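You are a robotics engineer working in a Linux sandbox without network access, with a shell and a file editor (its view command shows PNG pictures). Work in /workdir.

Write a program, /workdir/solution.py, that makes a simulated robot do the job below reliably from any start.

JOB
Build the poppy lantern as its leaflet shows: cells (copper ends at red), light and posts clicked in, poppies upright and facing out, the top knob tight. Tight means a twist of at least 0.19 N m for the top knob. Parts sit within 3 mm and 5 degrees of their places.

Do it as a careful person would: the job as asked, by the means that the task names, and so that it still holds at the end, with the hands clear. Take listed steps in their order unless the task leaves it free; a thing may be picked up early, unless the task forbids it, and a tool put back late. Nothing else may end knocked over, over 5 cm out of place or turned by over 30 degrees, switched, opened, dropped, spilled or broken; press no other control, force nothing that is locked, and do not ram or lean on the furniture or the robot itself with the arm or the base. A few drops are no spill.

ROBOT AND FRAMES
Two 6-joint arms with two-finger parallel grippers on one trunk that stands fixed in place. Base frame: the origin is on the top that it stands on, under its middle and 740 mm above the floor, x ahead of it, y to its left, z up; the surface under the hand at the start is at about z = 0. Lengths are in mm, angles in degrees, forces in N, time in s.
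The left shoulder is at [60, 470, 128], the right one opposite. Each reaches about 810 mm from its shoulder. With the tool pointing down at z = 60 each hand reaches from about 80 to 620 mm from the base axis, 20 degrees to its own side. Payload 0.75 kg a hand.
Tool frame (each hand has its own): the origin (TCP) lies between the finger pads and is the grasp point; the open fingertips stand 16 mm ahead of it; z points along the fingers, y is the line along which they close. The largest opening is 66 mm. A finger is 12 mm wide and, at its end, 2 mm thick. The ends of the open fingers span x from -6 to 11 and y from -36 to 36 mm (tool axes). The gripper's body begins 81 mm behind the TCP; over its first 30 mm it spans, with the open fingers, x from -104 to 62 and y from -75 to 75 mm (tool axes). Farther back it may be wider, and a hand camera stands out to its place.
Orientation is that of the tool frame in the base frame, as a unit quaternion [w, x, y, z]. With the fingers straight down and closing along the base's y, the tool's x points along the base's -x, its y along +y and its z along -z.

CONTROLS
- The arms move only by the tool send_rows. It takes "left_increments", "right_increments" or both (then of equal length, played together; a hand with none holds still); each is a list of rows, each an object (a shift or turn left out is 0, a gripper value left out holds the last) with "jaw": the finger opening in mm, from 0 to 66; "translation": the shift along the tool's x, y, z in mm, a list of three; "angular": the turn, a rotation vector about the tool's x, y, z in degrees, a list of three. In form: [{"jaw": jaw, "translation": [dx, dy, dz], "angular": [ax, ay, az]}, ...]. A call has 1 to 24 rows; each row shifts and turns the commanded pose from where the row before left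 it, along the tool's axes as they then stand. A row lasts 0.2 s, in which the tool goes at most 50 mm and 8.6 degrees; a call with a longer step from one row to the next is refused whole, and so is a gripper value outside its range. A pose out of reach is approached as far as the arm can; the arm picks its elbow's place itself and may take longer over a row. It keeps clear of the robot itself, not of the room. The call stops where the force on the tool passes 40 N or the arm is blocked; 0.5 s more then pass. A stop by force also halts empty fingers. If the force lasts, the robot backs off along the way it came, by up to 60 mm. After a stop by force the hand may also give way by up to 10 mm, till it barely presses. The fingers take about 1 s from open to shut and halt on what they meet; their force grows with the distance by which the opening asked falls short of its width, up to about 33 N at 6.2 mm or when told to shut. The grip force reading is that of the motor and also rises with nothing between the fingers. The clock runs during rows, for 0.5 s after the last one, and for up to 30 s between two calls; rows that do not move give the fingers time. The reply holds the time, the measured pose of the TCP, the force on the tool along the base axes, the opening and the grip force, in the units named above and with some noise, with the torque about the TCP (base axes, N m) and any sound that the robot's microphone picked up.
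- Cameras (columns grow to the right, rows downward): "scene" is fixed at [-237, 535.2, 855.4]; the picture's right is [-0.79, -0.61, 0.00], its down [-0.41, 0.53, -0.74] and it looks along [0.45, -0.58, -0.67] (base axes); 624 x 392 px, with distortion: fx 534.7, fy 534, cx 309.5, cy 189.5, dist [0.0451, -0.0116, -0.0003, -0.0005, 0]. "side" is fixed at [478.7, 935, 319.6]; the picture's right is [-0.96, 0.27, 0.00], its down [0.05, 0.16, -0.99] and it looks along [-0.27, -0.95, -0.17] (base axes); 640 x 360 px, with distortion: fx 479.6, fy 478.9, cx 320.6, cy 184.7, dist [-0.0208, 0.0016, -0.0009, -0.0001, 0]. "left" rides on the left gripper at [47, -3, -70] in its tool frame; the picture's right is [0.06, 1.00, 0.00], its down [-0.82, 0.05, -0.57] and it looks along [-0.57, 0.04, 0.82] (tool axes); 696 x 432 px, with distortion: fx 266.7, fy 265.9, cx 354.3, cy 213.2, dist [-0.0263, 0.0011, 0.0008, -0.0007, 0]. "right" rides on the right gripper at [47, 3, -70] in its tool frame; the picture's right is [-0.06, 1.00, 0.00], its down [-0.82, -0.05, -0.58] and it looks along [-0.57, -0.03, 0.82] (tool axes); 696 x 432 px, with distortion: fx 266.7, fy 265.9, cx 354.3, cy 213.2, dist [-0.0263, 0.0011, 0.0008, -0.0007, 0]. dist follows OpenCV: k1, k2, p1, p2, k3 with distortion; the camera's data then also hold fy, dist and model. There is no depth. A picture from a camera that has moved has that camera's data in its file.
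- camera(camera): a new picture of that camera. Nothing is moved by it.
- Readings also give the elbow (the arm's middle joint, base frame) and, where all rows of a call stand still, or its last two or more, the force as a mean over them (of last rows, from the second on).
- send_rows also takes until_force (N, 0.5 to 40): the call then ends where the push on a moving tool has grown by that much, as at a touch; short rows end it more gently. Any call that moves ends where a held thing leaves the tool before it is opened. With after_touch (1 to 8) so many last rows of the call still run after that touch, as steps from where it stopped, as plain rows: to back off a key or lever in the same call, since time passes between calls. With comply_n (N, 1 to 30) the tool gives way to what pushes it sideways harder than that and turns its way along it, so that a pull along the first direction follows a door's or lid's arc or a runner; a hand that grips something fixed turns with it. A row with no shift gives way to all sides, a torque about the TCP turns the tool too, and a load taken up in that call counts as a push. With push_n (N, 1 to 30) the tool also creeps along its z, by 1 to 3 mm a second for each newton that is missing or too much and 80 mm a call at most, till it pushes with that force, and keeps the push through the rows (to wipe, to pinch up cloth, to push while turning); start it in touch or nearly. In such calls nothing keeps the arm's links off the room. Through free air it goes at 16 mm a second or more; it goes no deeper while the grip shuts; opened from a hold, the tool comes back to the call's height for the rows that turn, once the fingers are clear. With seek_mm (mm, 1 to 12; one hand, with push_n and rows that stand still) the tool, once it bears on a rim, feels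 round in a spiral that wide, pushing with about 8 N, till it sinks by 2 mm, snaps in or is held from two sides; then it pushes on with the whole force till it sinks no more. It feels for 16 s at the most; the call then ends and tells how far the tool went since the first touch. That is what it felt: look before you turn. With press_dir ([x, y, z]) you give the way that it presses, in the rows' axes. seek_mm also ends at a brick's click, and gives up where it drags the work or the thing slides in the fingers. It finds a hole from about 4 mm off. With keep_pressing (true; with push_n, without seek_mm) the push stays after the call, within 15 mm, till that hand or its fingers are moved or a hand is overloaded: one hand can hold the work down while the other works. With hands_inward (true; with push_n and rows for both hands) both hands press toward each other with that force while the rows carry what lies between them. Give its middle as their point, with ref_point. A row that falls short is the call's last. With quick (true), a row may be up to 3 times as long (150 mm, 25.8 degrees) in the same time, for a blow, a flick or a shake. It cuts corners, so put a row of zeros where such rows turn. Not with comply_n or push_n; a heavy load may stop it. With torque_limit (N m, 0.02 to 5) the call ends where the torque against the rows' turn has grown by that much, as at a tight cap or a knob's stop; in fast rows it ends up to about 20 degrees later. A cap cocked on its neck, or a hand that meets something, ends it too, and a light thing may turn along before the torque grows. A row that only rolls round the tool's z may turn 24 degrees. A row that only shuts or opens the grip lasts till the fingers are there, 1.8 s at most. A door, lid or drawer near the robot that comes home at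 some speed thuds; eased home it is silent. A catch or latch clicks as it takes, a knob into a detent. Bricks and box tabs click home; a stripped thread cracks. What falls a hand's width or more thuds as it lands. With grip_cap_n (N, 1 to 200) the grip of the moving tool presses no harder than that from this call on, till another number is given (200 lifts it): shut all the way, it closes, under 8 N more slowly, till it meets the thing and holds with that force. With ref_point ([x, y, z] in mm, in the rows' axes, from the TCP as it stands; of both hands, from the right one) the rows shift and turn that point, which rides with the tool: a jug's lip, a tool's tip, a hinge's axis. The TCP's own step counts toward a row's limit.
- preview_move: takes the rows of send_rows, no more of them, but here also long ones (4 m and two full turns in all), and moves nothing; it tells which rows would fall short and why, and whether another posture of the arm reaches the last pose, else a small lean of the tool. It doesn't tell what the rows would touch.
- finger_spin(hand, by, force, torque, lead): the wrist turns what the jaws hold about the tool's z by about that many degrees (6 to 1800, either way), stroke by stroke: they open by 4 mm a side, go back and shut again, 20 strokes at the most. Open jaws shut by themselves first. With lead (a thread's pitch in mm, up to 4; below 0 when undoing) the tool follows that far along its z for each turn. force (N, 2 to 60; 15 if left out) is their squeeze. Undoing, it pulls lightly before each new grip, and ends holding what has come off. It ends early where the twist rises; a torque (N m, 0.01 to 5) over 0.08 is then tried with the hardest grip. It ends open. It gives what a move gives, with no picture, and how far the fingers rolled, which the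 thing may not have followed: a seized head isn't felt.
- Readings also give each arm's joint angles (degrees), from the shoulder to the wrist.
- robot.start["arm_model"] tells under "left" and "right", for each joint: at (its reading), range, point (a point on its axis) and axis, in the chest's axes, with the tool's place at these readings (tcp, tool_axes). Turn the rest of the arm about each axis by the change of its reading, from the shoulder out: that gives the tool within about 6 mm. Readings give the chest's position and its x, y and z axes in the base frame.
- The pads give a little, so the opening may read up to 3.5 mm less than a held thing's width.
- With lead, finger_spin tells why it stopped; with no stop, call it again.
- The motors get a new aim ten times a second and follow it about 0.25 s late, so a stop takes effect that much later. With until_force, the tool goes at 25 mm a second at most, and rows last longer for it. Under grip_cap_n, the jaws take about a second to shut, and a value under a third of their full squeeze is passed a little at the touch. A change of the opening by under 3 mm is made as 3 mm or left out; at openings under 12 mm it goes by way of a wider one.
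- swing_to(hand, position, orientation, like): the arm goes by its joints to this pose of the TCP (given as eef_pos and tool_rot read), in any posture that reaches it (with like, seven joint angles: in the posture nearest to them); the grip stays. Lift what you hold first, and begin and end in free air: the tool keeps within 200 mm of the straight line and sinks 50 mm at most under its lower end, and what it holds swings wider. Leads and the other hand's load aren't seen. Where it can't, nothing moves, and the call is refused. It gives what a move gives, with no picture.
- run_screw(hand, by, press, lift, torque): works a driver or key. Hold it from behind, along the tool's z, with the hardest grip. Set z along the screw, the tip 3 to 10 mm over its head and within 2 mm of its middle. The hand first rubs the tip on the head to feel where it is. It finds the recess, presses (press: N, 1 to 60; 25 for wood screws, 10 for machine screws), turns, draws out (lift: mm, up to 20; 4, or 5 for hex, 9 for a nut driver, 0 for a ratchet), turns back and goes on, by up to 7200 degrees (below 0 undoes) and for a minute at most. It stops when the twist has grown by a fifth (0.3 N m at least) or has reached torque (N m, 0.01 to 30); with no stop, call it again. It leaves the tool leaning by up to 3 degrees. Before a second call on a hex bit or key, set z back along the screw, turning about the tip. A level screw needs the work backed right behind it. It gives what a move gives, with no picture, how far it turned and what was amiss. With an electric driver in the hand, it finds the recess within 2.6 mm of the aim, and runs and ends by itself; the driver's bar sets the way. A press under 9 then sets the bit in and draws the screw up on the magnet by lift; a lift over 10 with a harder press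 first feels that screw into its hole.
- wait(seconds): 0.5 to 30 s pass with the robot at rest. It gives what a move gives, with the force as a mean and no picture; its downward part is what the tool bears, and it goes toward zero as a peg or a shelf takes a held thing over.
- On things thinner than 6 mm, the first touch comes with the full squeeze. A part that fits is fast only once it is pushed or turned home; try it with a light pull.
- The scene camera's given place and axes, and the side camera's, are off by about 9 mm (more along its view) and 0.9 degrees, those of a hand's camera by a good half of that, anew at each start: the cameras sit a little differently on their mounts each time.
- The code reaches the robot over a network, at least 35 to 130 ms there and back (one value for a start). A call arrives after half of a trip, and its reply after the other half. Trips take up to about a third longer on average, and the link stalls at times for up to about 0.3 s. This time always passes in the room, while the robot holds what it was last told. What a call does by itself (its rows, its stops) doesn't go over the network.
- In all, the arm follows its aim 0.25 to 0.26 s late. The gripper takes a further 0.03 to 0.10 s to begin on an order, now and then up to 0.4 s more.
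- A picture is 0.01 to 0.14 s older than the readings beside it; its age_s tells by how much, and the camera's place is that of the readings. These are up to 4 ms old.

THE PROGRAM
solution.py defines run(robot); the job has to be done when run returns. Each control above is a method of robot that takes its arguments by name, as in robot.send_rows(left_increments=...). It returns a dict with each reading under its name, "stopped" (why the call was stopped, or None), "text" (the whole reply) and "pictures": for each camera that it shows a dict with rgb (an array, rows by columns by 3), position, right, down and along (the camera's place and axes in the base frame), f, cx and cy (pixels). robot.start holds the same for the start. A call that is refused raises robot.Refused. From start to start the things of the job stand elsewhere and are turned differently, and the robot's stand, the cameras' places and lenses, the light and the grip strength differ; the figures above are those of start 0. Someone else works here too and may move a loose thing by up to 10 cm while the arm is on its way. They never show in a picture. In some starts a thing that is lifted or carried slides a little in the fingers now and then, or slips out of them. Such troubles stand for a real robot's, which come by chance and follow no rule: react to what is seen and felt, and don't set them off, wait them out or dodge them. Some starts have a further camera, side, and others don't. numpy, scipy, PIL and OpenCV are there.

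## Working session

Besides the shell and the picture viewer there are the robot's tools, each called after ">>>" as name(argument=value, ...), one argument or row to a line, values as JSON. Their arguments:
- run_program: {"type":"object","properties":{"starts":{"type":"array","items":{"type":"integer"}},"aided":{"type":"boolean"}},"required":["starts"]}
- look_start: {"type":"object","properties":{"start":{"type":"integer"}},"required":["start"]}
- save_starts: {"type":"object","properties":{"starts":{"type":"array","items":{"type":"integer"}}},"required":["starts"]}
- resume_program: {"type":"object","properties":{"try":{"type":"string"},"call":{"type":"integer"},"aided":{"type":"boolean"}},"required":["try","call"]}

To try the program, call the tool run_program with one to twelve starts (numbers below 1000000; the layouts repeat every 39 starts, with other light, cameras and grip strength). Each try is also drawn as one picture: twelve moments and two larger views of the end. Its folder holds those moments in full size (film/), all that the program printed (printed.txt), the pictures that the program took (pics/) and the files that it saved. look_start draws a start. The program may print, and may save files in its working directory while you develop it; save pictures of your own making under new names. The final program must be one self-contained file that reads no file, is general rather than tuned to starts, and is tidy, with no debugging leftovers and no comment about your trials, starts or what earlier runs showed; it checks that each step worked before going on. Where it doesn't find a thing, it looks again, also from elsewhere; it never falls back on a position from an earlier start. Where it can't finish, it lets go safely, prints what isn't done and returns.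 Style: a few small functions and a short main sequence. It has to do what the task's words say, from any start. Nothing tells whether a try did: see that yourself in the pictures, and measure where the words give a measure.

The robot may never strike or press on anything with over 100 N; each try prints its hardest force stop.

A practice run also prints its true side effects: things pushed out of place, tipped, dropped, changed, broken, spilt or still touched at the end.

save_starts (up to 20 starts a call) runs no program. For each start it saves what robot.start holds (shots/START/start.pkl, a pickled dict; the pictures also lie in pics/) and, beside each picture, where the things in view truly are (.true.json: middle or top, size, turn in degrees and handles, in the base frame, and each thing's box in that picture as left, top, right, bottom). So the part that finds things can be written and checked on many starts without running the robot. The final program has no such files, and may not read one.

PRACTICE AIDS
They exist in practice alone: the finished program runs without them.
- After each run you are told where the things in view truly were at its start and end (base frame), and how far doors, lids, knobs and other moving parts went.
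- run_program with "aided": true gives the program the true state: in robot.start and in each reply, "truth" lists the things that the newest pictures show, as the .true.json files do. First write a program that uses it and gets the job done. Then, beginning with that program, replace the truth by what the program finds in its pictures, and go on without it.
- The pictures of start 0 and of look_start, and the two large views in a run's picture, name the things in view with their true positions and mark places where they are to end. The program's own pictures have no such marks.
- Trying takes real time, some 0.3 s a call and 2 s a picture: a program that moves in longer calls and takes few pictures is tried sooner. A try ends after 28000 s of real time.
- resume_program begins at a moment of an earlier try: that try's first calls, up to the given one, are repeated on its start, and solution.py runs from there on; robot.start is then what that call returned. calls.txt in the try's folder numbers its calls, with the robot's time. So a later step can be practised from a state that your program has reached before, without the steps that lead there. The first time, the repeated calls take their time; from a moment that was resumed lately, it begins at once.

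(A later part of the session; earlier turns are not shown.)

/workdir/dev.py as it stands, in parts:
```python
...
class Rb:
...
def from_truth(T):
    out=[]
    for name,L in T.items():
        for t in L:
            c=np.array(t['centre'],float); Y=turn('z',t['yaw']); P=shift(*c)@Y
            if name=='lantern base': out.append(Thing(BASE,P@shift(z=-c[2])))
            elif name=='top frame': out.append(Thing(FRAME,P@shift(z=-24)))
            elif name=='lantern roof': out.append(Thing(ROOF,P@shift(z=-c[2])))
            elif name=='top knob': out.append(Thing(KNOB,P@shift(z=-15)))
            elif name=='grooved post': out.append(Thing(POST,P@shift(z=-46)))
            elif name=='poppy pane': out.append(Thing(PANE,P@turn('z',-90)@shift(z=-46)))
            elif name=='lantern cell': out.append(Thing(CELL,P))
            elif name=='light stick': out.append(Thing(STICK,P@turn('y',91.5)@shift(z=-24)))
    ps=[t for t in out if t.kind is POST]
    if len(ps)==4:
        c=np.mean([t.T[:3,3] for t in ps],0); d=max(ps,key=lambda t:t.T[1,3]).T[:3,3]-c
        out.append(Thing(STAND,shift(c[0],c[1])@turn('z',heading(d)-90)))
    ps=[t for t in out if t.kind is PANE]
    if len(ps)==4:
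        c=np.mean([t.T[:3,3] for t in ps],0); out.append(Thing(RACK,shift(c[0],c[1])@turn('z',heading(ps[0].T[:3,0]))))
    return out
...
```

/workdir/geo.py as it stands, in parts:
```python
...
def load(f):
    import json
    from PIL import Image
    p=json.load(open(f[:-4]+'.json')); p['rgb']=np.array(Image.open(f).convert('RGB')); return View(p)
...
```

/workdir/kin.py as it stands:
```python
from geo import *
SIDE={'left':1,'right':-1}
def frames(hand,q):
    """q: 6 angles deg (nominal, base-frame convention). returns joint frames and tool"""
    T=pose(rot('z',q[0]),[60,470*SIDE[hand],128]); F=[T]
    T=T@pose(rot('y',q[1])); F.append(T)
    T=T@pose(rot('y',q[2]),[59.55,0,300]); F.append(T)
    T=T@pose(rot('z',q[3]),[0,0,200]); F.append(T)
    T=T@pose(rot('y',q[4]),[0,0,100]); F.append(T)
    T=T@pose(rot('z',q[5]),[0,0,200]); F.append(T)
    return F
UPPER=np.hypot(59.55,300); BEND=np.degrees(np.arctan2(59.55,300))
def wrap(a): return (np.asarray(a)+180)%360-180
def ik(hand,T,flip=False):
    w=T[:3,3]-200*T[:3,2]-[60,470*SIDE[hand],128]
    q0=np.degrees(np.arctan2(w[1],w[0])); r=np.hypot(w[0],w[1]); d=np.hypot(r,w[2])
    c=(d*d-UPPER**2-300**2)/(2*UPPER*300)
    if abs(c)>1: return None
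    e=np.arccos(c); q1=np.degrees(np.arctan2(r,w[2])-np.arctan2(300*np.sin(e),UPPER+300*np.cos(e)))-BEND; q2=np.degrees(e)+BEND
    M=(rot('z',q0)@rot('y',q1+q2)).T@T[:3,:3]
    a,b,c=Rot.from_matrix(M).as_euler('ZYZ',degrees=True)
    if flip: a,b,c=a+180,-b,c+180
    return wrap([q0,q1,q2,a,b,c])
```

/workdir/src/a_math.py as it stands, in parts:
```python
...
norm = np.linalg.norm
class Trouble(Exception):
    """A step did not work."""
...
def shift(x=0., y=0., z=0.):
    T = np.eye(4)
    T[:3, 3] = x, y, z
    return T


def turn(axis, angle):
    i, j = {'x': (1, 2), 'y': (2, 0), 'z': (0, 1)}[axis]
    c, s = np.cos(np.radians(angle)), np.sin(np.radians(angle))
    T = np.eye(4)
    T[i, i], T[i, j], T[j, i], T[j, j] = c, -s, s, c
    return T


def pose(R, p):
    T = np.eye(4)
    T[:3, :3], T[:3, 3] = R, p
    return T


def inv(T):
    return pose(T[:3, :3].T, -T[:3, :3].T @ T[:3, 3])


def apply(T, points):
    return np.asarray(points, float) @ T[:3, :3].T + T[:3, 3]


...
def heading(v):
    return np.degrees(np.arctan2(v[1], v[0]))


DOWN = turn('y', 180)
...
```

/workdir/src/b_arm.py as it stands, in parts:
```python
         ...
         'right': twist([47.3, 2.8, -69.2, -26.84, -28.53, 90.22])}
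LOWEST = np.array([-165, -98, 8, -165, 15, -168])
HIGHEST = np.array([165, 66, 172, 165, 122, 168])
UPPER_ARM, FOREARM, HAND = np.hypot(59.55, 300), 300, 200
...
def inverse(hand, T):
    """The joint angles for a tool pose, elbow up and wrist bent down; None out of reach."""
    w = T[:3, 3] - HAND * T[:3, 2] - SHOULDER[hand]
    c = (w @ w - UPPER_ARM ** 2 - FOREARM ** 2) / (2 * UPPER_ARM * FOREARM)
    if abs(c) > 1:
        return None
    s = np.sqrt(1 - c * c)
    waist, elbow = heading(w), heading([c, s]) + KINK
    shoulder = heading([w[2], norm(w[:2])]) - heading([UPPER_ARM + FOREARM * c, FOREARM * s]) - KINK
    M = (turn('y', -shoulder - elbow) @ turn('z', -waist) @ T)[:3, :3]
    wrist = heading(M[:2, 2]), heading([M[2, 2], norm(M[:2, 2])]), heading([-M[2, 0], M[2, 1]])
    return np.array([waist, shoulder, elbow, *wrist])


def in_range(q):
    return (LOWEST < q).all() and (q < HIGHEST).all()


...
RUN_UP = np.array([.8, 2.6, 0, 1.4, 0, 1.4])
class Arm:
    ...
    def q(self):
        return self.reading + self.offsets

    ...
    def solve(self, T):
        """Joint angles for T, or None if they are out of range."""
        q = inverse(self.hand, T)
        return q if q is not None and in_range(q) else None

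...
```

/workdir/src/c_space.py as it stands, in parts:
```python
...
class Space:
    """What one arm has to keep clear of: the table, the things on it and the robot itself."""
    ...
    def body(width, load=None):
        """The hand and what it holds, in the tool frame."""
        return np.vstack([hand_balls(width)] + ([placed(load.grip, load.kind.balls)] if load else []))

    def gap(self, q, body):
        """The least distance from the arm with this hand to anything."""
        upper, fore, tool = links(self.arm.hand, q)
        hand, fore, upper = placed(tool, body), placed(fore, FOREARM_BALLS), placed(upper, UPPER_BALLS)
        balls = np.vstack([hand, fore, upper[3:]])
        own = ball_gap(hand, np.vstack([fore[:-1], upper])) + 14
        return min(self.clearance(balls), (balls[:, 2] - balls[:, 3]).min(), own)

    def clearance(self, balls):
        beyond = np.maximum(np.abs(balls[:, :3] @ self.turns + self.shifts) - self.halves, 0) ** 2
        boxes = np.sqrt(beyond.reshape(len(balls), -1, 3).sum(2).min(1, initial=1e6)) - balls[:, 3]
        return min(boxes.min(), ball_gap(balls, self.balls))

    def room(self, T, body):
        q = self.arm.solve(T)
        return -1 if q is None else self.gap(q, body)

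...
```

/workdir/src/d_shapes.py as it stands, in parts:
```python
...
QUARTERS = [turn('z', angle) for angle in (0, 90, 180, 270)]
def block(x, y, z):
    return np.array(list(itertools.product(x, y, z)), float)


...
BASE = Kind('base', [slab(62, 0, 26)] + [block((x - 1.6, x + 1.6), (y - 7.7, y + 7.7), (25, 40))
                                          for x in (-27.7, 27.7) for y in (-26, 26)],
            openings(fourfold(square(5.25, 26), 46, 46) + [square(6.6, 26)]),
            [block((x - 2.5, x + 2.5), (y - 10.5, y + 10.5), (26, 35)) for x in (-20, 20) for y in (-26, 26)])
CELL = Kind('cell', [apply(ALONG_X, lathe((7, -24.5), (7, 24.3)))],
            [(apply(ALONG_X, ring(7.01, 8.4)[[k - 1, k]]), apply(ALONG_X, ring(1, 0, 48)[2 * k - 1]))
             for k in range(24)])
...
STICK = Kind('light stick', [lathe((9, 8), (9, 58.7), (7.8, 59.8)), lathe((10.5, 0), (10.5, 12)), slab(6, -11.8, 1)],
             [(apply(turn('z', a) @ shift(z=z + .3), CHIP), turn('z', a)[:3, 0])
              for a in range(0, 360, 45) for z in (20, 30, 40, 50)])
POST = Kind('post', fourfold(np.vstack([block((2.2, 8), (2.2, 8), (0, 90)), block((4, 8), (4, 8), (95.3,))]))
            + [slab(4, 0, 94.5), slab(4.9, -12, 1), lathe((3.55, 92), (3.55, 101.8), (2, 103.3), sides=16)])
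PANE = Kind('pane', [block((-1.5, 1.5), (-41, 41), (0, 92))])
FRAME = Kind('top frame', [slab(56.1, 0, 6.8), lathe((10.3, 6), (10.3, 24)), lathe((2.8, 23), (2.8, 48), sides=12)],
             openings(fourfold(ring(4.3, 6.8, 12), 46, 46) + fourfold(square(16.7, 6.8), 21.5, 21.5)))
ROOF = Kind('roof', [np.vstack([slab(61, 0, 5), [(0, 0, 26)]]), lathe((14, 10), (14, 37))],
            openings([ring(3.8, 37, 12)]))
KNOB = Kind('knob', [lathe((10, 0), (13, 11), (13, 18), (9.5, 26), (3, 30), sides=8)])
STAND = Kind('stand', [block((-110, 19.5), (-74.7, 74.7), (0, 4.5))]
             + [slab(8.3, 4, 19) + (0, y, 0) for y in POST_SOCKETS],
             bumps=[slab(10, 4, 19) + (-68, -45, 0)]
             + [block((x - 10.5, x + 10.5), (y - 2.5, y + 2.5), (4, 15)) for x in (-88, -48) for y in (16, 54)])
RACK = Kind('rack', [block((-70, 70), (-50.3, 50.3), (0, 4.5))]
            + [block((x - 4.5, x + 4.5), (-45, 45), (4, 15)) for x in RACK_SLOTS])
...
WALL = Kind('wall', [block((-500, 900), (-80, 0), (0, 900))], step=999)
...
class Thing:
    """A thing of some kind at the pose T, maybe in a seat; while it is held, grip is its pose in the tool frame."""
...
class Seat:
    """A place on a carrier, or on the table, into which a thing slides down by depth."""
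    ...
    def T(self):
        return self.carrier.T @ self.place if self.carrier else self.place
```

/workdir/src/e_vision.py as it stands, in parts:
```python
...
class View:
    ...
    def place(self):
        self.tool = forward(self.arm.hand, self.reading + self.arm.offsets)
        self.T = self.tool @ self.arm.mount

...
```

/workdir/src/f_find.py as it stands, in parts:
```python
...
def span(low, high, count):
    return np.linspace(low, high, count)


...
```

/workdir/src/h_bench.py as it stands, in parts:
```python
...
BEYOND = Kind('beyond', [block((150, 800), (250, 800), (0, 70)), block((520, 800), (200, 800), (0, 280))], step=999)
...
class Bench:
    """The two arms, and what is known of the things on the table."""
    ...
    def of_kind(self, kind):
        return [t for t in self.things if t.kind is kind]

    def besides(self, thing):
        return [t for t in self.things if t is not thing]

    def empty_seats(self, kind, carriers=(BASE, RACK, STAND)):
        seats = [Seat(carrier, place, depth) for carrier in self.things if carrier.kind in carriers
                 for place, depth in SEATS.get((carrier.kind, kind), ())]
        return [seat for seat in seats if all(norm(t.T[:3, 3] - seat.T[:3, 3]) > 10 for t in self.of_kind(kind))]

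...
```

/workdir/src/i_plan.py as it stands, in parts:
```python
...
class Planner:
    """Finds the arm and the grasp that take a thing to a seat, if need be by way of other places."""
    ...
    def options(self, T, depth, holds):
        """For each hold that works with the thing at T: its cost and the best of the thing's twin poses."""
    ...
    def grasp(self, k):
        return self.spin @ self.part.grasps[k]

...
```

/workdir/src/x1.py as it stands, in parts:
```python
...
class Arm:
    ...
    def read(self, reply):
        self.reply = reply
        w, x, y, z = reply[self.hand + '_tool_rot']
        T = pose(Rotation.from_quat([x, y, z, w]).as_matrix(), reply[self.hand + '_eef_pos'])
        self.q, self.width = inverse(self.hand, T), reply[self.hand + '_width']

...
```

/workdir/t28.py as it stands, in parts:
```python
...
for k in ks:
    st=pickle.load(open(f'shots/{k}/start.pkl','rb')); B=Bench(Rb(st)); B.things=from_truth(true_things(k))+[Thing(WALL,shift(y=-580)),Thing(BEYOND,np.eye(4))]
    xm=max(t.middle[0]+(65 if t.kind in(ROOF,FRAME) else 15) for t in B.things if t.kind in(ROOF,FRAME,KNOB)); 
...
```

```bash
cd /workdir && sed -n 1,25p t12.py | cut -c1-220; python - <<'E'
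from dev import *
import collections
for k in range(39):
    c=collections.Counter(t['name'] for t in true_things(k))
    need={'lantern base':1,'poppy pane':4,'top frame':1,'lantern roof':1,'lantern cell':2,'light stick':1,'grooved post':4,'top knob':1}
    bad={n:c[n] for n in need if c[n]!=need[n]}
    if bad: print(k,bad)
E
```

```text
import json,glob,pickle,numpy as np
from kin import *
def things(k):
    out=[]
    for f in sorted(glob.glob(f'shots/{k}/pics/*.true.json')):
        for t in json.load(open(f))['things']:
            if not any(u['name']==t['name'] and u.get('centre')==t.get('centre') for u in out): out.append(t)
    return out
if __name__=='__main__':
  for k in range(39):
    T=things(k); s=pickle.load(open(f'shots/{k}/start.pkl','rb'))
    g=lambda n:' '.join('(%d,%d|%d)'%(*t['centre'][:2],t['yaw']) for t in T if n in t['name'] and 'centre' in t)
    print(k,'leaf',g('leaflet'),'B',g('lantern base'),'F',g('top frame'),'K',g('top knob'),'C',g('lantern cell'),'S',g('light stick'),'L',np.round(s['left_eef_pos']).astype(int),'R',np.round(s['right_eef_pos']).astype(in
  print({t['name'] for k in range(39) for t in things(k)})
```

```bash
cd /workdir && sed -i 's/from_truth(true_things(k))/from_truth({str(i):[t] for i,t in enumerate(true_things(k)) if "centre" in t})/' t28.py && sed -i "s/            c=np.array(t\['centre'\],float); Y=/            name=t['name']; c=np.array(t['centre'],float); Y=/" dev.py && export OMP_NUM_THREADS=1 OPENBLAS_NUM_THREADS=1 && (python t28.py $(seq 0 2 38) > v/p0.txt 2>&1 &) ; OMP_NUM_THREADS=1 timeout 550 python t28.py $(seq 1 2 38) > v/p1.txt 2>&1; sleep 10; sort -n v/p0.txt v/p1.txt
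```

```text
                                                         ~~~~~^^^^^^^^
    st=pickle.load(open(f'shots/{k}/start.pkl','rb')); B=Bench(Rb(st)); B.things=from_truth({str(i):[t] for i,t in enumerate(true_things(k)) if "centre" in t})+[Thing(WALL,shift(y=-580)),Thing(BEYOND,np.eye(4))]
  File "/workdir/t28.py", line 5, in <module>
  File "<string>", line 116, in sag
  File "<string>", line 133, in __init__
  File "<string>", line 863, in __init__
0 | cell r15/15(1) r21/15(5) | stick r2/2>(11) r46/45(7) | post r0/0(0) r0/0(0) r0/0(1) r0/0(0) | pane r0/0(0) r0/0(0) r15/15(1) r15/15(1) | frame r0/0(0) | roof r0/0(0) | knob l0/0>(4) r0/0(0) 6s
Traceback (most recent call last):
TypeError: 'NoneType' object is not subscriptable
1 | cell r0/0(1) r33/30>(8) r0/0(0) | stick r14/14>(11) l46/45(6) | post r0/0(0) r0/0(0) r0/0(0) r15/15(1) | pane r0/0(0) r0/0(0) r0/0(1) r0/0(1) | frame r0/0(0) | roof r0/0(0) | knob r0/0(0) 8s
2 | cell r0/0(1) r30/0(1) | stick r2/2>(10) r46/45(6) | post r0/0(0) r0/0(0) r0/0(0) r0/0(0) | pane l15/15(1) r15/15(1) r15/15(1) l0/0>(5) r0/0(1) | frame r0/0(0) | roof r0/0(0) | knob l0/0>(6) r0/0(2) 9s
3 | cell r15/15(1) r33/15(3) | stick r31/60(7) | post r0/0(0) r0/0(0) r0/0(0) r0/0(0) | pane r0/0(0) r0/0(0) r0/0(1) r0/0(1) | frame r0/0(0) | roof r0/0(0) | knob r0/0(0) 5s
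4 | cell r0/0(1) r15/0(3) | stick r2/2>(10) r46/45(6) | post r0/0(0) r0/0(0) r0/0(0) r0/0(0) | pane r0/0(0) r0/0(0) r0/0(1) r0/0(1) | frame r0/0(0) | roof r0/0(0) | knob r15/15>(6) r0/0(0) 6s
5 | cell r0/0(0) r0/0(0) | stick r46/45(6) | post r0/0(0) r0/0(0) r0/0(0) r0/0(0) | pane l0/0(0) l0/0(0) l15/15(1) l30/30(3) | frame r0/0(0) | roof r0/0(0) | knob l0/0(0) 6s
6 | cell r15/0(1) r30/0(2) | stick r46/45(7) | post r0/0(0) r0/0(0) r0/0(0) r0/0(0) | pane l0/0(0) l0/0(0) l0/0(1) r15/15(2) | frame r0/0(0) | roof r0/0(0) | knob l0/0(0) 6s
7 | cell r0/0(0) r30/0(1) | stick r14/14>(11) r46/45(6) | post r0/0(0) r0/0(0) r0/0(0) r0/0(0) | pane r15/15(1) r15/15(1) l30/30(3) l30/30>(8) r15/15(1) | frame r0/0(0) | roof r0/0(0) | knob r15/15>(5) r0/0(0) 8s
8 | cell r15/15(1) r33/15(2) | stick r46/45(7) | post r0/0(0) r0/0(0) r0/0(0) r15/15(1) | pane r0/0(0) r0/0(0) r0/0(1) r0/0(1) | frame r0/0(0) | roof r0/0(0) | knob r0/0(0) 5s
9 | cell r0/0(0) r30/0(1) | stick r14/14>(11) r46/45(6) | post r0/0(0) r0/0(0) r0/0(0) r0/0(0) | pane l15/15(1) l15/15(1) l45/45(7) l0/0>(5) r15/15(1) | frame r0/0(0) | roof r0/0(0) | knob r15/15>(5) r0/0(0) 8s
10 | cell r15/0(1) r33/15(2) | stick r46/45(8) | post r0/0(0) r0/0(0) r0/0(0) r0/0(0) | pane l0/0(0) l15/15(1) l15/15(1) l0/0>(7) r30/30(3) | frame r0/0(0) | roof r0/0(0) | knob r30/30>(8) r0/0(0) 7s
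11 | cell r0/0(0) r30/0(5) | stick r46/45(7) | post r0/0(0) r0/0(0) r0/0(0) r0/0(0) | pane l0/0(0) l0/0(0) l15/15(1) r30/30(3) | frame r0/0(0) | roof r0/0(0) | knob r30/30>(7) r0/0(0) 6s
12 | cell r0/0(1) r0/0(1) | stick r46/45(6) | post r0/0(0) r0/0(0) r0/0(0) r0/0(0) | pane r15/15(1) r15/15(1) l30/30(3) r30/30(3) | frame r0/0(0) | roof r0/0(0) | knob l15/15>(5) r0/0(0) 5s
13 | cell r0/0(0) r30/0(2) | stick r46/45(7) | post r0/0(0) r0/0(0) r0/0(0) r0/0(0) | pane l0/0(0) l0/0(0) l15/15(1) l15/15(1) | frame r0/0(0) | roof r0/0(0) | knob r0/0(1) 6s
14 | cell r0/0(1) r33/15(2) | stick r2/2>(10) r46/45(6) | post r0/0(0) r0/0(0) r0/0(0) r0/0(0) | pane r15/15(1) r15/15(1) r15/15(2) l0/0>(5) r15/15(1) | frame r0/0(0) | roof r0/0(0) | knob l30/30>(7) r0/0(0) 9s
15 | cell r15/15(1) r30/0(2) | stick r46/45(6) | post r0/0(0) r0/0(0) r0/0(0) r0/0(0) | pane r15/15(1) r15/15(1) r15/15(1) r15/15(1) | frame r0/0(0) | roof r0/0(0) | knob r0/0(0) 5s
16 | cell r0/0(0) r15/15(1) | stick r32/60(8) | post r0/0(0) r0/0(0) r0/0(0) r0/0(0) | pane l0/0(0) l15/15(1) l15/15(2) r30/30(4) | frame r0/0(0) | roof r0/0(0) | knob l0/0>(4) r0/0(0) 6s
17 | cell XXX XXX | stick r46/45(6) | post r0/0(0) r0/0(0) r0/0(0) r0/0(0) | pane l0/0(0) l0/0(0) l0/0(0) r30/30(3) | frame r0/0(0) | roof r0/0(0) | knob l0/0(0) 9s
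19 | cell r0/0(0) XXX | stick r32/60(10) | post r0/0(0) r0/0(0) r0/0(0) r0/0(0) | pane l0/0(0) r15/15(1) l15/15(1) r30/30(3) | frame r0/0(0) | roof r0/0(0) | knob l0/0>(5) r0/0(0) 8s
21 | cell r0/0(1) r30/0(2) | stick r32/60(7) | post r0/0(0) r0/0(0) r0/0(0) r0/0(0) | pane r0/0(0) r0/0(0) r0/0(1) r15/15(1) | frame r0/0(0) | roof r0/0(0) | knob l0/0>(5) r0/0(0) 6s
23 | cell r30/30(4) r33/15(4) | stick r2/2>(10) r46/45(6) | post r0/0(0) r0/0(0) r0/0(0) r0/0(0) | pane r0/0(0) r0/0(0) r0/0(1) r0/0(1) | frame r0/0(0) | roof r0/0(0) | knob r0/0(0) 6s
25 | cell r0/0(0) r33/15(2) | stick XXX | post r0/0(0) r0/0(0) r0/0(0) r0/0(0) | pane l0/0(0) l0/0(1) l15/15(1) r30/30(3) | frame r0/0(0) | roof r0/0(0) | knob l0/0>(4) r0/0(0) 7s
27 | cell r0/0(0) r15/15(1) | stick r46/45(6) | post r0/0(0) r0/0(0) r0/0(0) r0/0(0) | pane l15/15(1) r15/15(1) r15/15(1) l0/0>(5) r0/0(1) | frame r0/0(0) | roof r0/0(0) | knob l15/15>(6) r0/0(2) 6s
29 | cell r0/0(0) r15/15(1) | stick r2/2>(10) r46/45(6) | post r0/0(0) r0/0(0) r0/0(0) r0/0(0) | pane r15/15(1) r15/15(1) r15/15(2) l30/30(3) | frame r0/0(0) | roof r0/0(0) | knob l0/0>(5) r0/0(0) 9s
31 | cell r0/0(0) r0/0(2) | stick r46/45(6) | post r0/0(0) r0/0(0) r0/0(0) r0/0(0) | pane l15/15(1) l15/15(1) l30/30(3) l0/0>(5) r15/15(1) | frame r0/0(0) | roof r0/0(0) | knob l15/15>(5) r0/0(0) 6s
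33 | cell r0/0(1) r30/0(2) | stick r46/45(6) | post r0/0(0) r0/0(0) r0/0(0) r0/0(0) | pane r0/0(0) r0/0(1) r15/15(1) r15/15(1) | frame r0/0(0) | roof r0/0(0) | knob l0/0>(4) r0/0(0) 5s
35 | cell r21/15(2) r30/0(2) | stick r2/2>(10) l46/45(6) | post r0/0(0) r0/0(0) r0/0(0) r0/0(0) | pane l15/15(1) l15/15(1) l15/15(2) l0/0>(5) r0/0(1) | frame r0/0(0) | roof r0/0(0) | knob r15/15>(5) r0/0(0) 8s
37 | cell r0/0(0) r0/0(1) | stick r14/14>(11) r46/45(6) | post r0/0(0) r0/0(0) r0/0(0) r0/0(0) | pane l15/15(1) r15/15(1) l30/30(3) l0/0>(5) r15/15(1) | frame r0/0(0) | roof r0/0(0) | knob r30/30>(6) r0/0(0) 8s
```

```bash
cd /workdir && python - <<'E'
from dev import *
for k in range(39):
    st=pickle.load(open(f'shots/{k}/start.pkl','rb'))
    for h in('left','right'):
        w,x,y,z=st[h+'_tool_rot']; T=pose(Rotation.from_quat([x,y,z,w]).as_matrix(),st[h+'_eef_pos']); q=inverse(h,T)
        if q is None or not in_range(q) or T[2,3]<200 or q[2]<20: print(k,h,q,st[h+'_eef_pos'],st[h+'_joint angles'],st['chest position'])
print({tuple(np.round(pickle.load(open(f'shots/{k}/start.pkl','rb'))['chest position'])) for k in range(39)})
for k in (17,19,25):
    print(k,[(t['name'][-5:],t['centre'],t['yaw'],t['tilt']) for t in true_things(k) if t['name'] in('lantern base','lantern cell','light stick','grooved post')])
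E
```

```text
8 left [-64.4   48.08  15.28   0.1  117.62 -64.01] [288.3, -5.8, 218.7] [64.4, 47.1, 0.0, 17.2, 0.0, 116.6, 64.0] [0.1, 0.0, 128.2]
18 left None [288.6, -6.8, 218.5] [64.4, 49.3, 0.0, 13.0, 0.1, 118.6, 64.1] [-0.1, 0.1, 128.1]
20 left [-64.38  48.83  14.08   0.1  118.06 -63.99] [288.9, -6.6, 217.3] [64.4, 48.8, 0.0, 14.2, 0.0, 118.0, 64.1] [-0.0, 0.1, 127.8]
{(np.float64(-0.0), np.float64(0.0), np.float64(128.0))}
17 [(' base', [186.0, -28.0, 21.0], 104.0, 0), (' cell', [173.0, -120.0, 7.0], -167.0, 80), (' cell', [192.0, -234.0, 16.0], -91.0, 8), ('stick', [25.0, -118.0, 10.0], -175.0, 92), (' post', [241.0, -186.0, 65.0], -94.0, 0), (' post', [238.0, -224.0, 65.0], -94.0, 0), (' post', [236.0, -263.0, 65.0], -94.0, 0), (' post', [233.0, -302.0, 65.0], -94.0, 0)]
19 [(' base', [271.0, -31.0, 21.0], -98.0, 0), (' cell', [114.0, -133.0, 7.0], -18.0, 0), (' cell', [285.0, -199.0, 16.0], -102.0, 8), ('stick', [194.0, -263.0, 11.0], 0.0, 93), (' post', [330.0, -166.0, 65.0], -90.0, 0), (' post', [330.0, -205.0, 65.0], -90.0, 0), (' post', [330.0, -244.0, 65.0], -90.0, 0), (' post', [330.0, -283.0, 65.0], -90.0, 0)]
25 [(' base', [185.0, -42.0, 21.0], 91.0, 0), (' cell', [133.0, -186.0, 7.0], -68.0, 0), (' cell', [258.0, -194.0, 17.0], -94.0, 8), ('stick', [234.0, -309.0, 14.0], -128.0, 99), (' post', [307.0, -174.0, 65.0], -94.0, 0), (' post', [304.0, -213.0, 65.0], -94.0, 0), (' post', [302.0, -251.0, 65.0], -94.0, 0), (' post', [299.0, -290.0, 65.0], -94.0, 0)]
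```

```bash
cd /workdir && python - <<'E'
p='/workdir/src/b_arm.py'; s=open(p).read()
s=s.replace('''wrist bent down; None out of reach."""''','''wrist bent down; stretched if it is out of reach."""''')
s=s.replace('''    c = (w @ w - UPPER_ARM ** 2 - FOREARM ** 2) / (2 * UPPER_ARM * FOREARM)
    if abs(c) > 1:
        return None
''','''    c = np.clip((w @ w - UPPER_ARM ** 2 - FOREARM ** 2) / (2 * UPPER_ARM * FOREARM), -1, 1)
''')
s=s.replace("[-165, -98, 8,","[-165, -98, 22,").replace("return q if q is not None and in_range(q) else None","return q if in_range(q) else None")
open(p,'w').write(s)
E
cat > t29.py <<'E'
from dev import *
for k,kind,i in ((17,CELL,0),(17,CELL,1),(19,CELL,1),(25,STICK,0)):
    st=pickle.load(open(f'shots/{k}/start.pkl','rb')); B=Bench(Rb(st)); B.things=from_truth({str(i):[t] for i,t in enumerate(true_things(k)) if "centre" in t})+[Thing(WALL,shift(y=-580)),Thing(BEYOND,np.eye(4))]
    t=B.of_kind(kind)[i]; P=Planner(B,t); print(k,kind.name,t.middle,apply(inv(B.of_kind(STAND)[0].T),t.middle),'rack',B.of_kind(RACK)[0].middle)
    print(' here',len(P.options(t.T,0,P.holds)),'ends',[len(P.options(s.T,s.depth,P.holds)) for s in B.empty_seats(kind,(BASE,))])
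    arm=B.arms[0]
    for kk in range(len(P.part.grasps)//(3 if kind is CELL else 2)):
        print('   ',kk,[[round(P.spaces[arm].room(shift(z=z)@t.T@S@P.grasp(kk),P.part.body),1) for z in(0,8,25,60)] for S in P.part.twins[:(5 if kind is CELL else 1)]][-2:]) if k!=17 or i==0 and kk<3 else 0
E
python t29.py | sed 's/np.float64//g; s/[()]//g'
```

```text
17 cell [ 173.1  -119.98    7.  ] [-72.3  119.06   7.  ] rack [234.25 125.25   7.5 ]
 here 0 ends [38, 45]
    0 [[-1, -1, 7.5, 9.6], [-6.9, -5.2, 3.5, 31.9]]
    1 [[-1, -1, -1, -1], [-7.7, -5.9, 2.4, 31.5]]
    2 [[-1, -1, -1, 32.6], [-8.9, -6.7, 2.1, 31.6]]
17 cell [ 192.  -233.9   16. ] [-45.57   6.72  16.  ] rack [234.25 125.25   7.5 ]
 here 0 ends [38, 45]
19 cell [ 285.02 -198.9    16.  ] [-44.98  25.6   16.  ] rack [235.5  126.25   7.5 ]
 here 0 ends [48, 50]
    0 [[-19.1, -19.0, -10.3, -10.3], [-0.2, 3.3, 15.1, -1]]
    1 [[-16.5, -16.5, -9.9, -9.9], [-0.9, 3.5, 16.4, -1]]
    2 [[-27.4, -21.2, -19.0, -10.3], [-0.6, 2.9, 15.0, 21.2]]
    3 [[-19.0, -19.0, -14.4, -9.1], [-1.3, -1, -1, -1]]
    4 [[-34.5, -34.1, -17.5, -9.4], [-0.9, -1, -1, 21.6]]
    5 [[-10.3, -10.3, -10.3, -10.3], [-1, -1, -1, -1]]
    6 [[-19.0, -19.0, -19.0, -17.3], [-1, -1, -1, -1]]
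    7 [[-1, -1, -1, -1], [-1, -1, -1, -1]]
    8 [[-25.5, -17.5, -14.2, -14.2], [-25.5, -17.5, -0.5, 17.4]]
    9 [[-18.3, -17.5, -10.3, -10.3], [-0.2, 2.8, 14.8, 20.6]]
    10 [[-25.1, -19.1, -19.0, -8.9], [-0.9, 2.3, 14.4, 21.3]]
    11 [[-18.7, -18.7, -13.9, -9.4], [-0.6, 2.5, 16.4, 19.2]]
    12 [[-31.5, -28.7, -16.7, -10.3], [-1.3, -1, -1, 21.6]]
    13 [[-19.0, -19.0, -17.0, -8.9], [-0.9, 3.2, 12.7, 12.7]]
    14 [[-23.7, -22.6, -19.0, -18.1], [-1, -1, -1, -1]]
    15 [[-14.1, -10.6, -10.3, -10.3], [-16.3, -11.9, 1.5, 6.3]]
    16 [[-18.1, -18.1, -18.1, -17.4], [-15.2, -7.2, 5.8, 20.6]]
    17 [[-1, -1, -1, -1], [-25.5, -22.0, -22.0, -0.1]]
25 light stick [ 234. -309.   14.] [-63.54 -81.56  14.  ] rack [219.25 126.     7.5 ]
 here 1 ends [24]
    0 [[-1.1, 5.8, 21.8, 16.1]]
    1 [[7.0, 14.1, 3.9, -12.1]]
    2 [[-16.9, -14.0, -3.2, 20.9]]
    3 [[-1, 4.7, -6.9, -23.4]]
    4 [[-21.2, -21.2, -20.4, -5.1]]
    5 [[-1, -1, -1, -2.3]]
    6 [[-24.7, -22.6, -22.0, -14.7]]
    7 [[-1, -1, -1, -1]]
    8 [[-39.4, -39.4, -32.7, -18.8]]
    9 [[-1, -1, -1, -1]]
    10 [[-1, -1, -1, -1]]
    11 [[6.7, 6.1, 1.7, -14.3]]
    12 [[-1, -1, -1, -1]]
    13 [[-1, -16.9, -9.9, -23.0]]
    14 [[-1, -1, -1, -1]]
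    15 [[-1, -1, -1, -19.5]]
    16 [[-1, -1, -1, -1]]
    17 [[-1, -1, -1, -1]]
```

```bash
cd /workdir && cat > src/i_plan.py <<'E'
# ---------------------------------------------------------------- choosing grasps

LEANS = 0, -15, 15, -30, 30, -45, 45, -60, 60
LYING = turn('y', -90)
HOVER = 55


def turns(axis, angles):
    return [turn(axis, angle) for angle in angles]


def grasps(points, frames, leans, beyond):
    """Tool poses from above, the fingertips so far beyond a point, each with a cost; the first point is best."""
    return [(shift(*point) @ frame @ turn('y', lean) @ DOWN @ shift(-3, 0, beyond - 15 - abs(lean) / 30),
             norm(np.subtract(point, points[0])) / 8) for point in points for frame in frames for lean in leans]


class Part:
    """How a kind of thing is handled.

    dip is how far the fingers go down around it; twins are the turns that leave it the same;
    rests are its poses when it is set down on the table for a new grasp.
    """

    def __init__(self, kind, width, dip, grasps, twins, rests=()):
        self.kind, self.width, self.dip, self.grasps, self.twins, self.rests = kind, width, dip, grasps, twins, rests
        self.opening = max(width + 11, 17)
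        self.body = Space.body(self.opening)


def crosswise(rolls):
    return [turn('z', roll) @ inv(LYING) @ half for roll in rolls for half in QUARTERS[::2]]


EIGHTHS = turns('z', range(0, 360, 45))
PARTS = {part.kind: part for part in [
    Part(CELL, 14, 15, grasps(block((0, -6, 6, -12, 12), (0,), (0,)), QUARTERS[::2], LEANS[:7], 4.5),
         turns('x', (0, -11, 11, -22, 22, -33, 33)), [E @ shift(z=7) for E in EIGHTHS]),
    Part(STICK, 18, 19, grasps(block((0,), (0,), (42, 50, 30)), crosswise((0, -14, 14)), LEANS, 5.5),
         QUARTERS, [E @ shift(z=10) @ turn('y', -91.5) @ shift(z=-30) for E in EIGHTHS]),
    Part(POST, 16, 34, grasps([(0, 0, 82)], QUARTERS[:1], LEANS, 11) + grasps([(0, 0, 66)], crosswise((0,)), LEANS, 5),
         QUARTERS, [E @ shift(z=8) @ LYING @ shift(z=-46) for E in EIGHTHS]),
    Part(PANE, 3, 22, grasps(block((0,), (0, -12, 12), (83,)), QUARTERS[1::2], LEANS, 10), QUARTERS[:1]),
    Part(FRAME, 21, 25, grasps([(0, 0, 17)], turns('z', (0, 22, 45, 68)), LEANS[:7], 6), QUARTERS, QUARTERS[:1]),
    Part(ROOF, 28, 16, grasps([(0, 0, 31)], turns('z', (0, 22, 45, 68)), LEANS[:7], 6), QUARTERS, QUARTERS[:1]),
    Part(KNOB, 24, 25, grasps([(0, 0, 14.5)], [turn('z', 22.5)], LEANS, 7), EIGHTHS, QUARTERS[:1])]}


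def strain(q, T):
    """How awkward a posture is: by the tool's lean, a stretched elbow and joints near their ends."""
    near = np.maximum(0, 15 - np.minimum(q - LOWEST, HIGHEST - q))
    return 6 * (1 + T[2, 2]) + max(0, 45 - q[2]) / 12 + near.sum() / 10 + abs(q[3]) / 90 + abs(q[5]) / 400


class Planner:
    """Finds the arm and the grasp that take a thing to a seat, if need be by way of another place."""

    def __init__(self, bench, thing):
        self.bench, self.thing, self.part = bench, thing, PARTS[thing.kind]
        self.spaces = {arm: Space(arm, bench.besides(thing)) for arm in bench.arms}
        self.spin = turn('z', heading(thing.T[2, :2]) if thing.kind is STICK else 0)
        self.grasps = [self.spin @ G for G, _ in self.part.grasps]

    def cost(self, arm, T, depth):
        """What it costs to come straight down to the tool pose T; infinite without reach or room."""
        way, gaps = [], []
        for z in 0, 8, self.part.dip, depth + 25, max(HOVER, depth + 30):
            way.append(arm.solve(shift(z=z) @ T))
            if way[-1] is None:
                return np.inf
        for q in way + [way[3] - RUN_UP]:
            gaps.append(self.spaces[arm].gap(q, self.part.body))
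            if gaps[-1] < (2 if len(gaps) > 1 else -1):
                return np.inf
        return strain(way[0], T) + max(0, 1 - gaps[0]) + max(0, 8 - min(gaps[1:])) / 2

    def options(self, T, depth, holds):
        """For each hold (arm, grasp's index) that works with the thing at T: its cost and the best twin."""
        found = {}
        for arm, k in holds:
            cost, i = min((self.cost(arm, T @ S @ self.grasps[k], depth), i) for i, S in enumerate(self.part.twins))
            if cost < np.inf:
                found[arm, k] = cost + self.part.grasps[k][1] / 2, self.part.twins[i]
        return found

    def stations(self):
        """Free places where the thing can be set down: near the right arm, and between the arms."""
        if self.thing.kind is PANE:
            return [Seat(seat.carrier, seat.place @ Q, seat.depth)
                    for seat in self.bench.empty_seats(PANE) for Q in QUARTERS[::2]]
        spots, radius = block(span(130, 450, 17), span(-380, 160, 28), (0,)), norm(self.thing.kind.half[:2])
        radius = max(radius, self.thing.kind.half[2])
        room = np.array([self.spaces[self.bench.arms[0]].clearance(np.array([[x, y, 5, radius]])) for x, y, _ in spots])
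        chosen = {np.argmax(np.minimum(room, 45) - norm(spots - (x, y, 0), axis=1) / 6)
                  for x, y in ((230, -120), (330, -280), (200, 20))}
        return [Seat(None, shift(*spots[k]) @ rest @ inv(self.spin))
                for k in chosen if room[k] > 8 for rest in self.part.rests]

    def plan(self, seats):
        """The next move toward one of the seats: arm, grasp, the twins to pick and to place, and where to."""
        thing = self.thing
        holds = list(itertools.product(self.bench.arms, range(len(self.grasps))))
        here = self.options(thing.T, thing.seat.depth if thing.seat else 0, holds)
        moves, finish = [], {}
        for seat in seats:
            for h, (cost, twin) in self.options(seat.T, seat.depth, holds[::len(LEANS) if thing.kind is KNOB else 1]).items():
                finish[h] = min(1.5 * cost, finish.get(h, np.inf))
                moves += [(here[h][0] + 1.5 * cost, h, seat, twin)] if h in here else []
        if min((move[0] for move in moves), default=np.inf) > 10:
            useful = sorted(here, key=lambda h: here[h][0])[:12] + sorted(finish, key=finish.get)[:20]
            for seat in self.stations():
                there = self.options(seat.T, seat.depth, dict.fromkeys(useful))
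                onward = min((there[h][0] + finish[h] for h in there if h in finish),
                             default=30 + norm(seat.T[:2, 3] - (250, -170)) / 20)
                moves += [(here[h][0] + there[h][0] + 4 + onward, h, seat, there[h][1]) for h in there if h in here]
        if not moves:
            raise Trouble(f'no grasp reaches the {thing.kind.name}')
        cost, (arm, k), seat, twin = min(moves, key=lambda move: move[0])
        self.total = cost  #dev
        return arm, self.grasps[k], here[arm, k][1], twin, seat


E
python - <<'E'
p='/workdir/dev.py'; s=open(p).read()
s=s.replace("out.append(Thing(STICK,P@turn('y',91.5)@shift(z=-24)))","out.append(Thing(STICK,P@turn('y',t['tilt'])@shift(z=-24)))")
open(p,'w').write(s)
E
export OMP_NUM_THREADS=1 OPENBLAS_NUM_THREADS=1 && (python t28.py $(seq 0 2 38) > v/p0.txt 2>&1 &) ;  timeout 550 python t28.py $(seq 1 2 38) > v/p1.txt 2>&1; sleep 25; sort -n v/p0.txt v/p1.txt | sed 's/| post r0.0(0) r0.0(0) r0.0(0) r0.0(0) //; s/| frame r0.0(0) | roof r0.0(0) //; s/| pane.*| knob/| knob/'
```

```text
0 | cell r0/11(1) r30/30(7) | stick r35/60(11) | knob l15/15>(5) r0/0(0) 8s
1 | cell r0/0(1) r37/30(9) | stick r2/2>(10) r46/45(6) | post r0/0(0) r0/0(0) r0/0(0) r15/15(1) | knob r0/0(0) 8s
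2 | cell r0/0(1) r22/0(1) | stick r2/90(13) | knob l0/0>(4) r0/0(0) 8s
3 | cell r15/15(1) r26/15(2) | stick r32/60(7) | knob r0/0(0) 7s
4 | cell r0/0(1) r22/0(4) | stick r22/75(12) | knob r15/15>(5) r0/0(0) 7s
5 | cell r0/0(0) r0/0(0) | stick r32/60(7) | knob l0/0(0) 8s
6 | cell r11/0(1) r22/0(1) | stick r56/30(6) | knob l0/0(0) 8s
7 | cell r0/0(0) r22/0(1) | stick r14/90(14) | knob r15/15>(5) r0/0(0) 9s
8 | cell r15/15(1) r26/15(2) | stick r47/45(7) | post r0/0(0) r0/0(0) r0/0(0) r15/15(1) | knob r0/0(0) 7s
9 | cell r0/0(0) r22/0(1) | stick r49/45(13) | knob r15/15>(5) r0/0(0) 9s
10 | cell r11/0(1) r22/11(2) | stick r49/45(8) | knob r30/30>(8) r0/0(0) 9s
11 | cell r0/0(0) r33/0(8) | stick r47/45(7) | knob r30/30>(7) r0/0(0) 9s
12 | cell r15/15(1) r0/0(0) | stick r47/45(6) | knob l0/0>(4) r0/0(0) 8s
13 | cell r0/0(0) r22/0(1) | stick r47/45(7) | knob r0/0(1) 9s
14 | cell r0/0(1) r22/0(1) | stick r2/90(11) | knob l30/30>(7) r0/0(0) 8s
15 | cell r15/15(2) r22/0(2) | stick r47/45(6) | knob r0/0(0) 7s
16 | cell r0/0(0) r15/15(1) | stick r32/60(8) | knob l0/0>(4) r0/0(0) 8s
17 | cell r11/0(3) r22/0(3) | stick r47/45(6) | knob l0/0(0) 7s
18 | cell r15/15(1) r22/0(1) | stick r32/60(7) | knob r0/0(1) 8s
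19 | cell r0/0(0) r22/0(2) | stick r33/60(9) | knob l15/15>(5) r0/0(0) 8s
20 | cell r15/15(1) r26/15(3) | stick r2/90(12) | knob r15/15>(5) r0/0(0) 8s
21 | cell r0/0(1) r22/0(1) | stick r32/60(7) | knob l0/0>(4) r0/0(0) 8s
22 | cell r0/0(0) r22/11(2) | stick r49/45(7) | knob l15/15>(5) r0/0(0) 7s
23 | cell r19/15(3) r22/0(2) | stick r2/2>(10) r46/45(6) | knob r0/0(0) 8s
24 | cell r0/0(0) r22/0(1) | stick r47/45(7) | post r0/0(0) r0/0(0) r0/0(0) r15/15(1) | knob l0/0>(5) r0/0(0) 8s
25 | cell r0/0(0) r22/11(2) | stick r28/75(12) | knob r15/15>(5) r0/0(0) 9s
26 | cell r0/0(1) r0/0(1) | stick r51/30(6) | knob l15/15>(5) r0/0(0) 8s
27 | cell r0/0(0) r15/15(1) | stick r47/45(6) | knob l15/15>(8) r0/0(3) 8s
28 | cell r0/0(0) r22/0(1) | stick r47/45(7) | knob r30/30>(6) r0/0(0) 8s
29 | cell r0/0(0) r26/15(2) | stick r49/45(9) | knob l0/0>(5) r0/0(0) 8s
30 | cell r0/0(0) r22/0(3) | stick r50/45(7) | knob l15/15>(7) r0/0(1) 7s
31 | cell r0/0(0) r0/0(2) | stick r54/45(7) | knob r15/15>(5) r0/0(0) 8s
32 | cell r0/0(0) r22/0(1) | stick r27/29>(42) r48/45(8) | knob l0/0>(4) r0/0(0) 8s
33 | cell r0/0(1) r22/0(1) | stick r47/45(6) | knob l0/0>(4) r0/0(0) 7s
34 | cell r0/0(0) r22/11(2) | stick r37/45(6) | knob l0/0>(4) r0/0(0) 8s
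35 | cell r22/0(2) r22/0(1) | stick r2/90(11) | knob r15/15>(5) r0/0(0) 9s
36 | cell r0/0(0) r22/0(1) | stick r2/90(11) | knob l0/0>(5) r0/0(0) 8s
37 | cell r0/0(0) r0/0(1) | stick r13/14>(40) r14/90(15) | knob l15/15>(5) r0/0(0) 11s
38 | cell r0/0(0) r19/15(4) | stick r47/45(8) | post r0/0(0) r0/0(0) r0/0(0) r15/15(1) | knob r0/0(0) 6s
```

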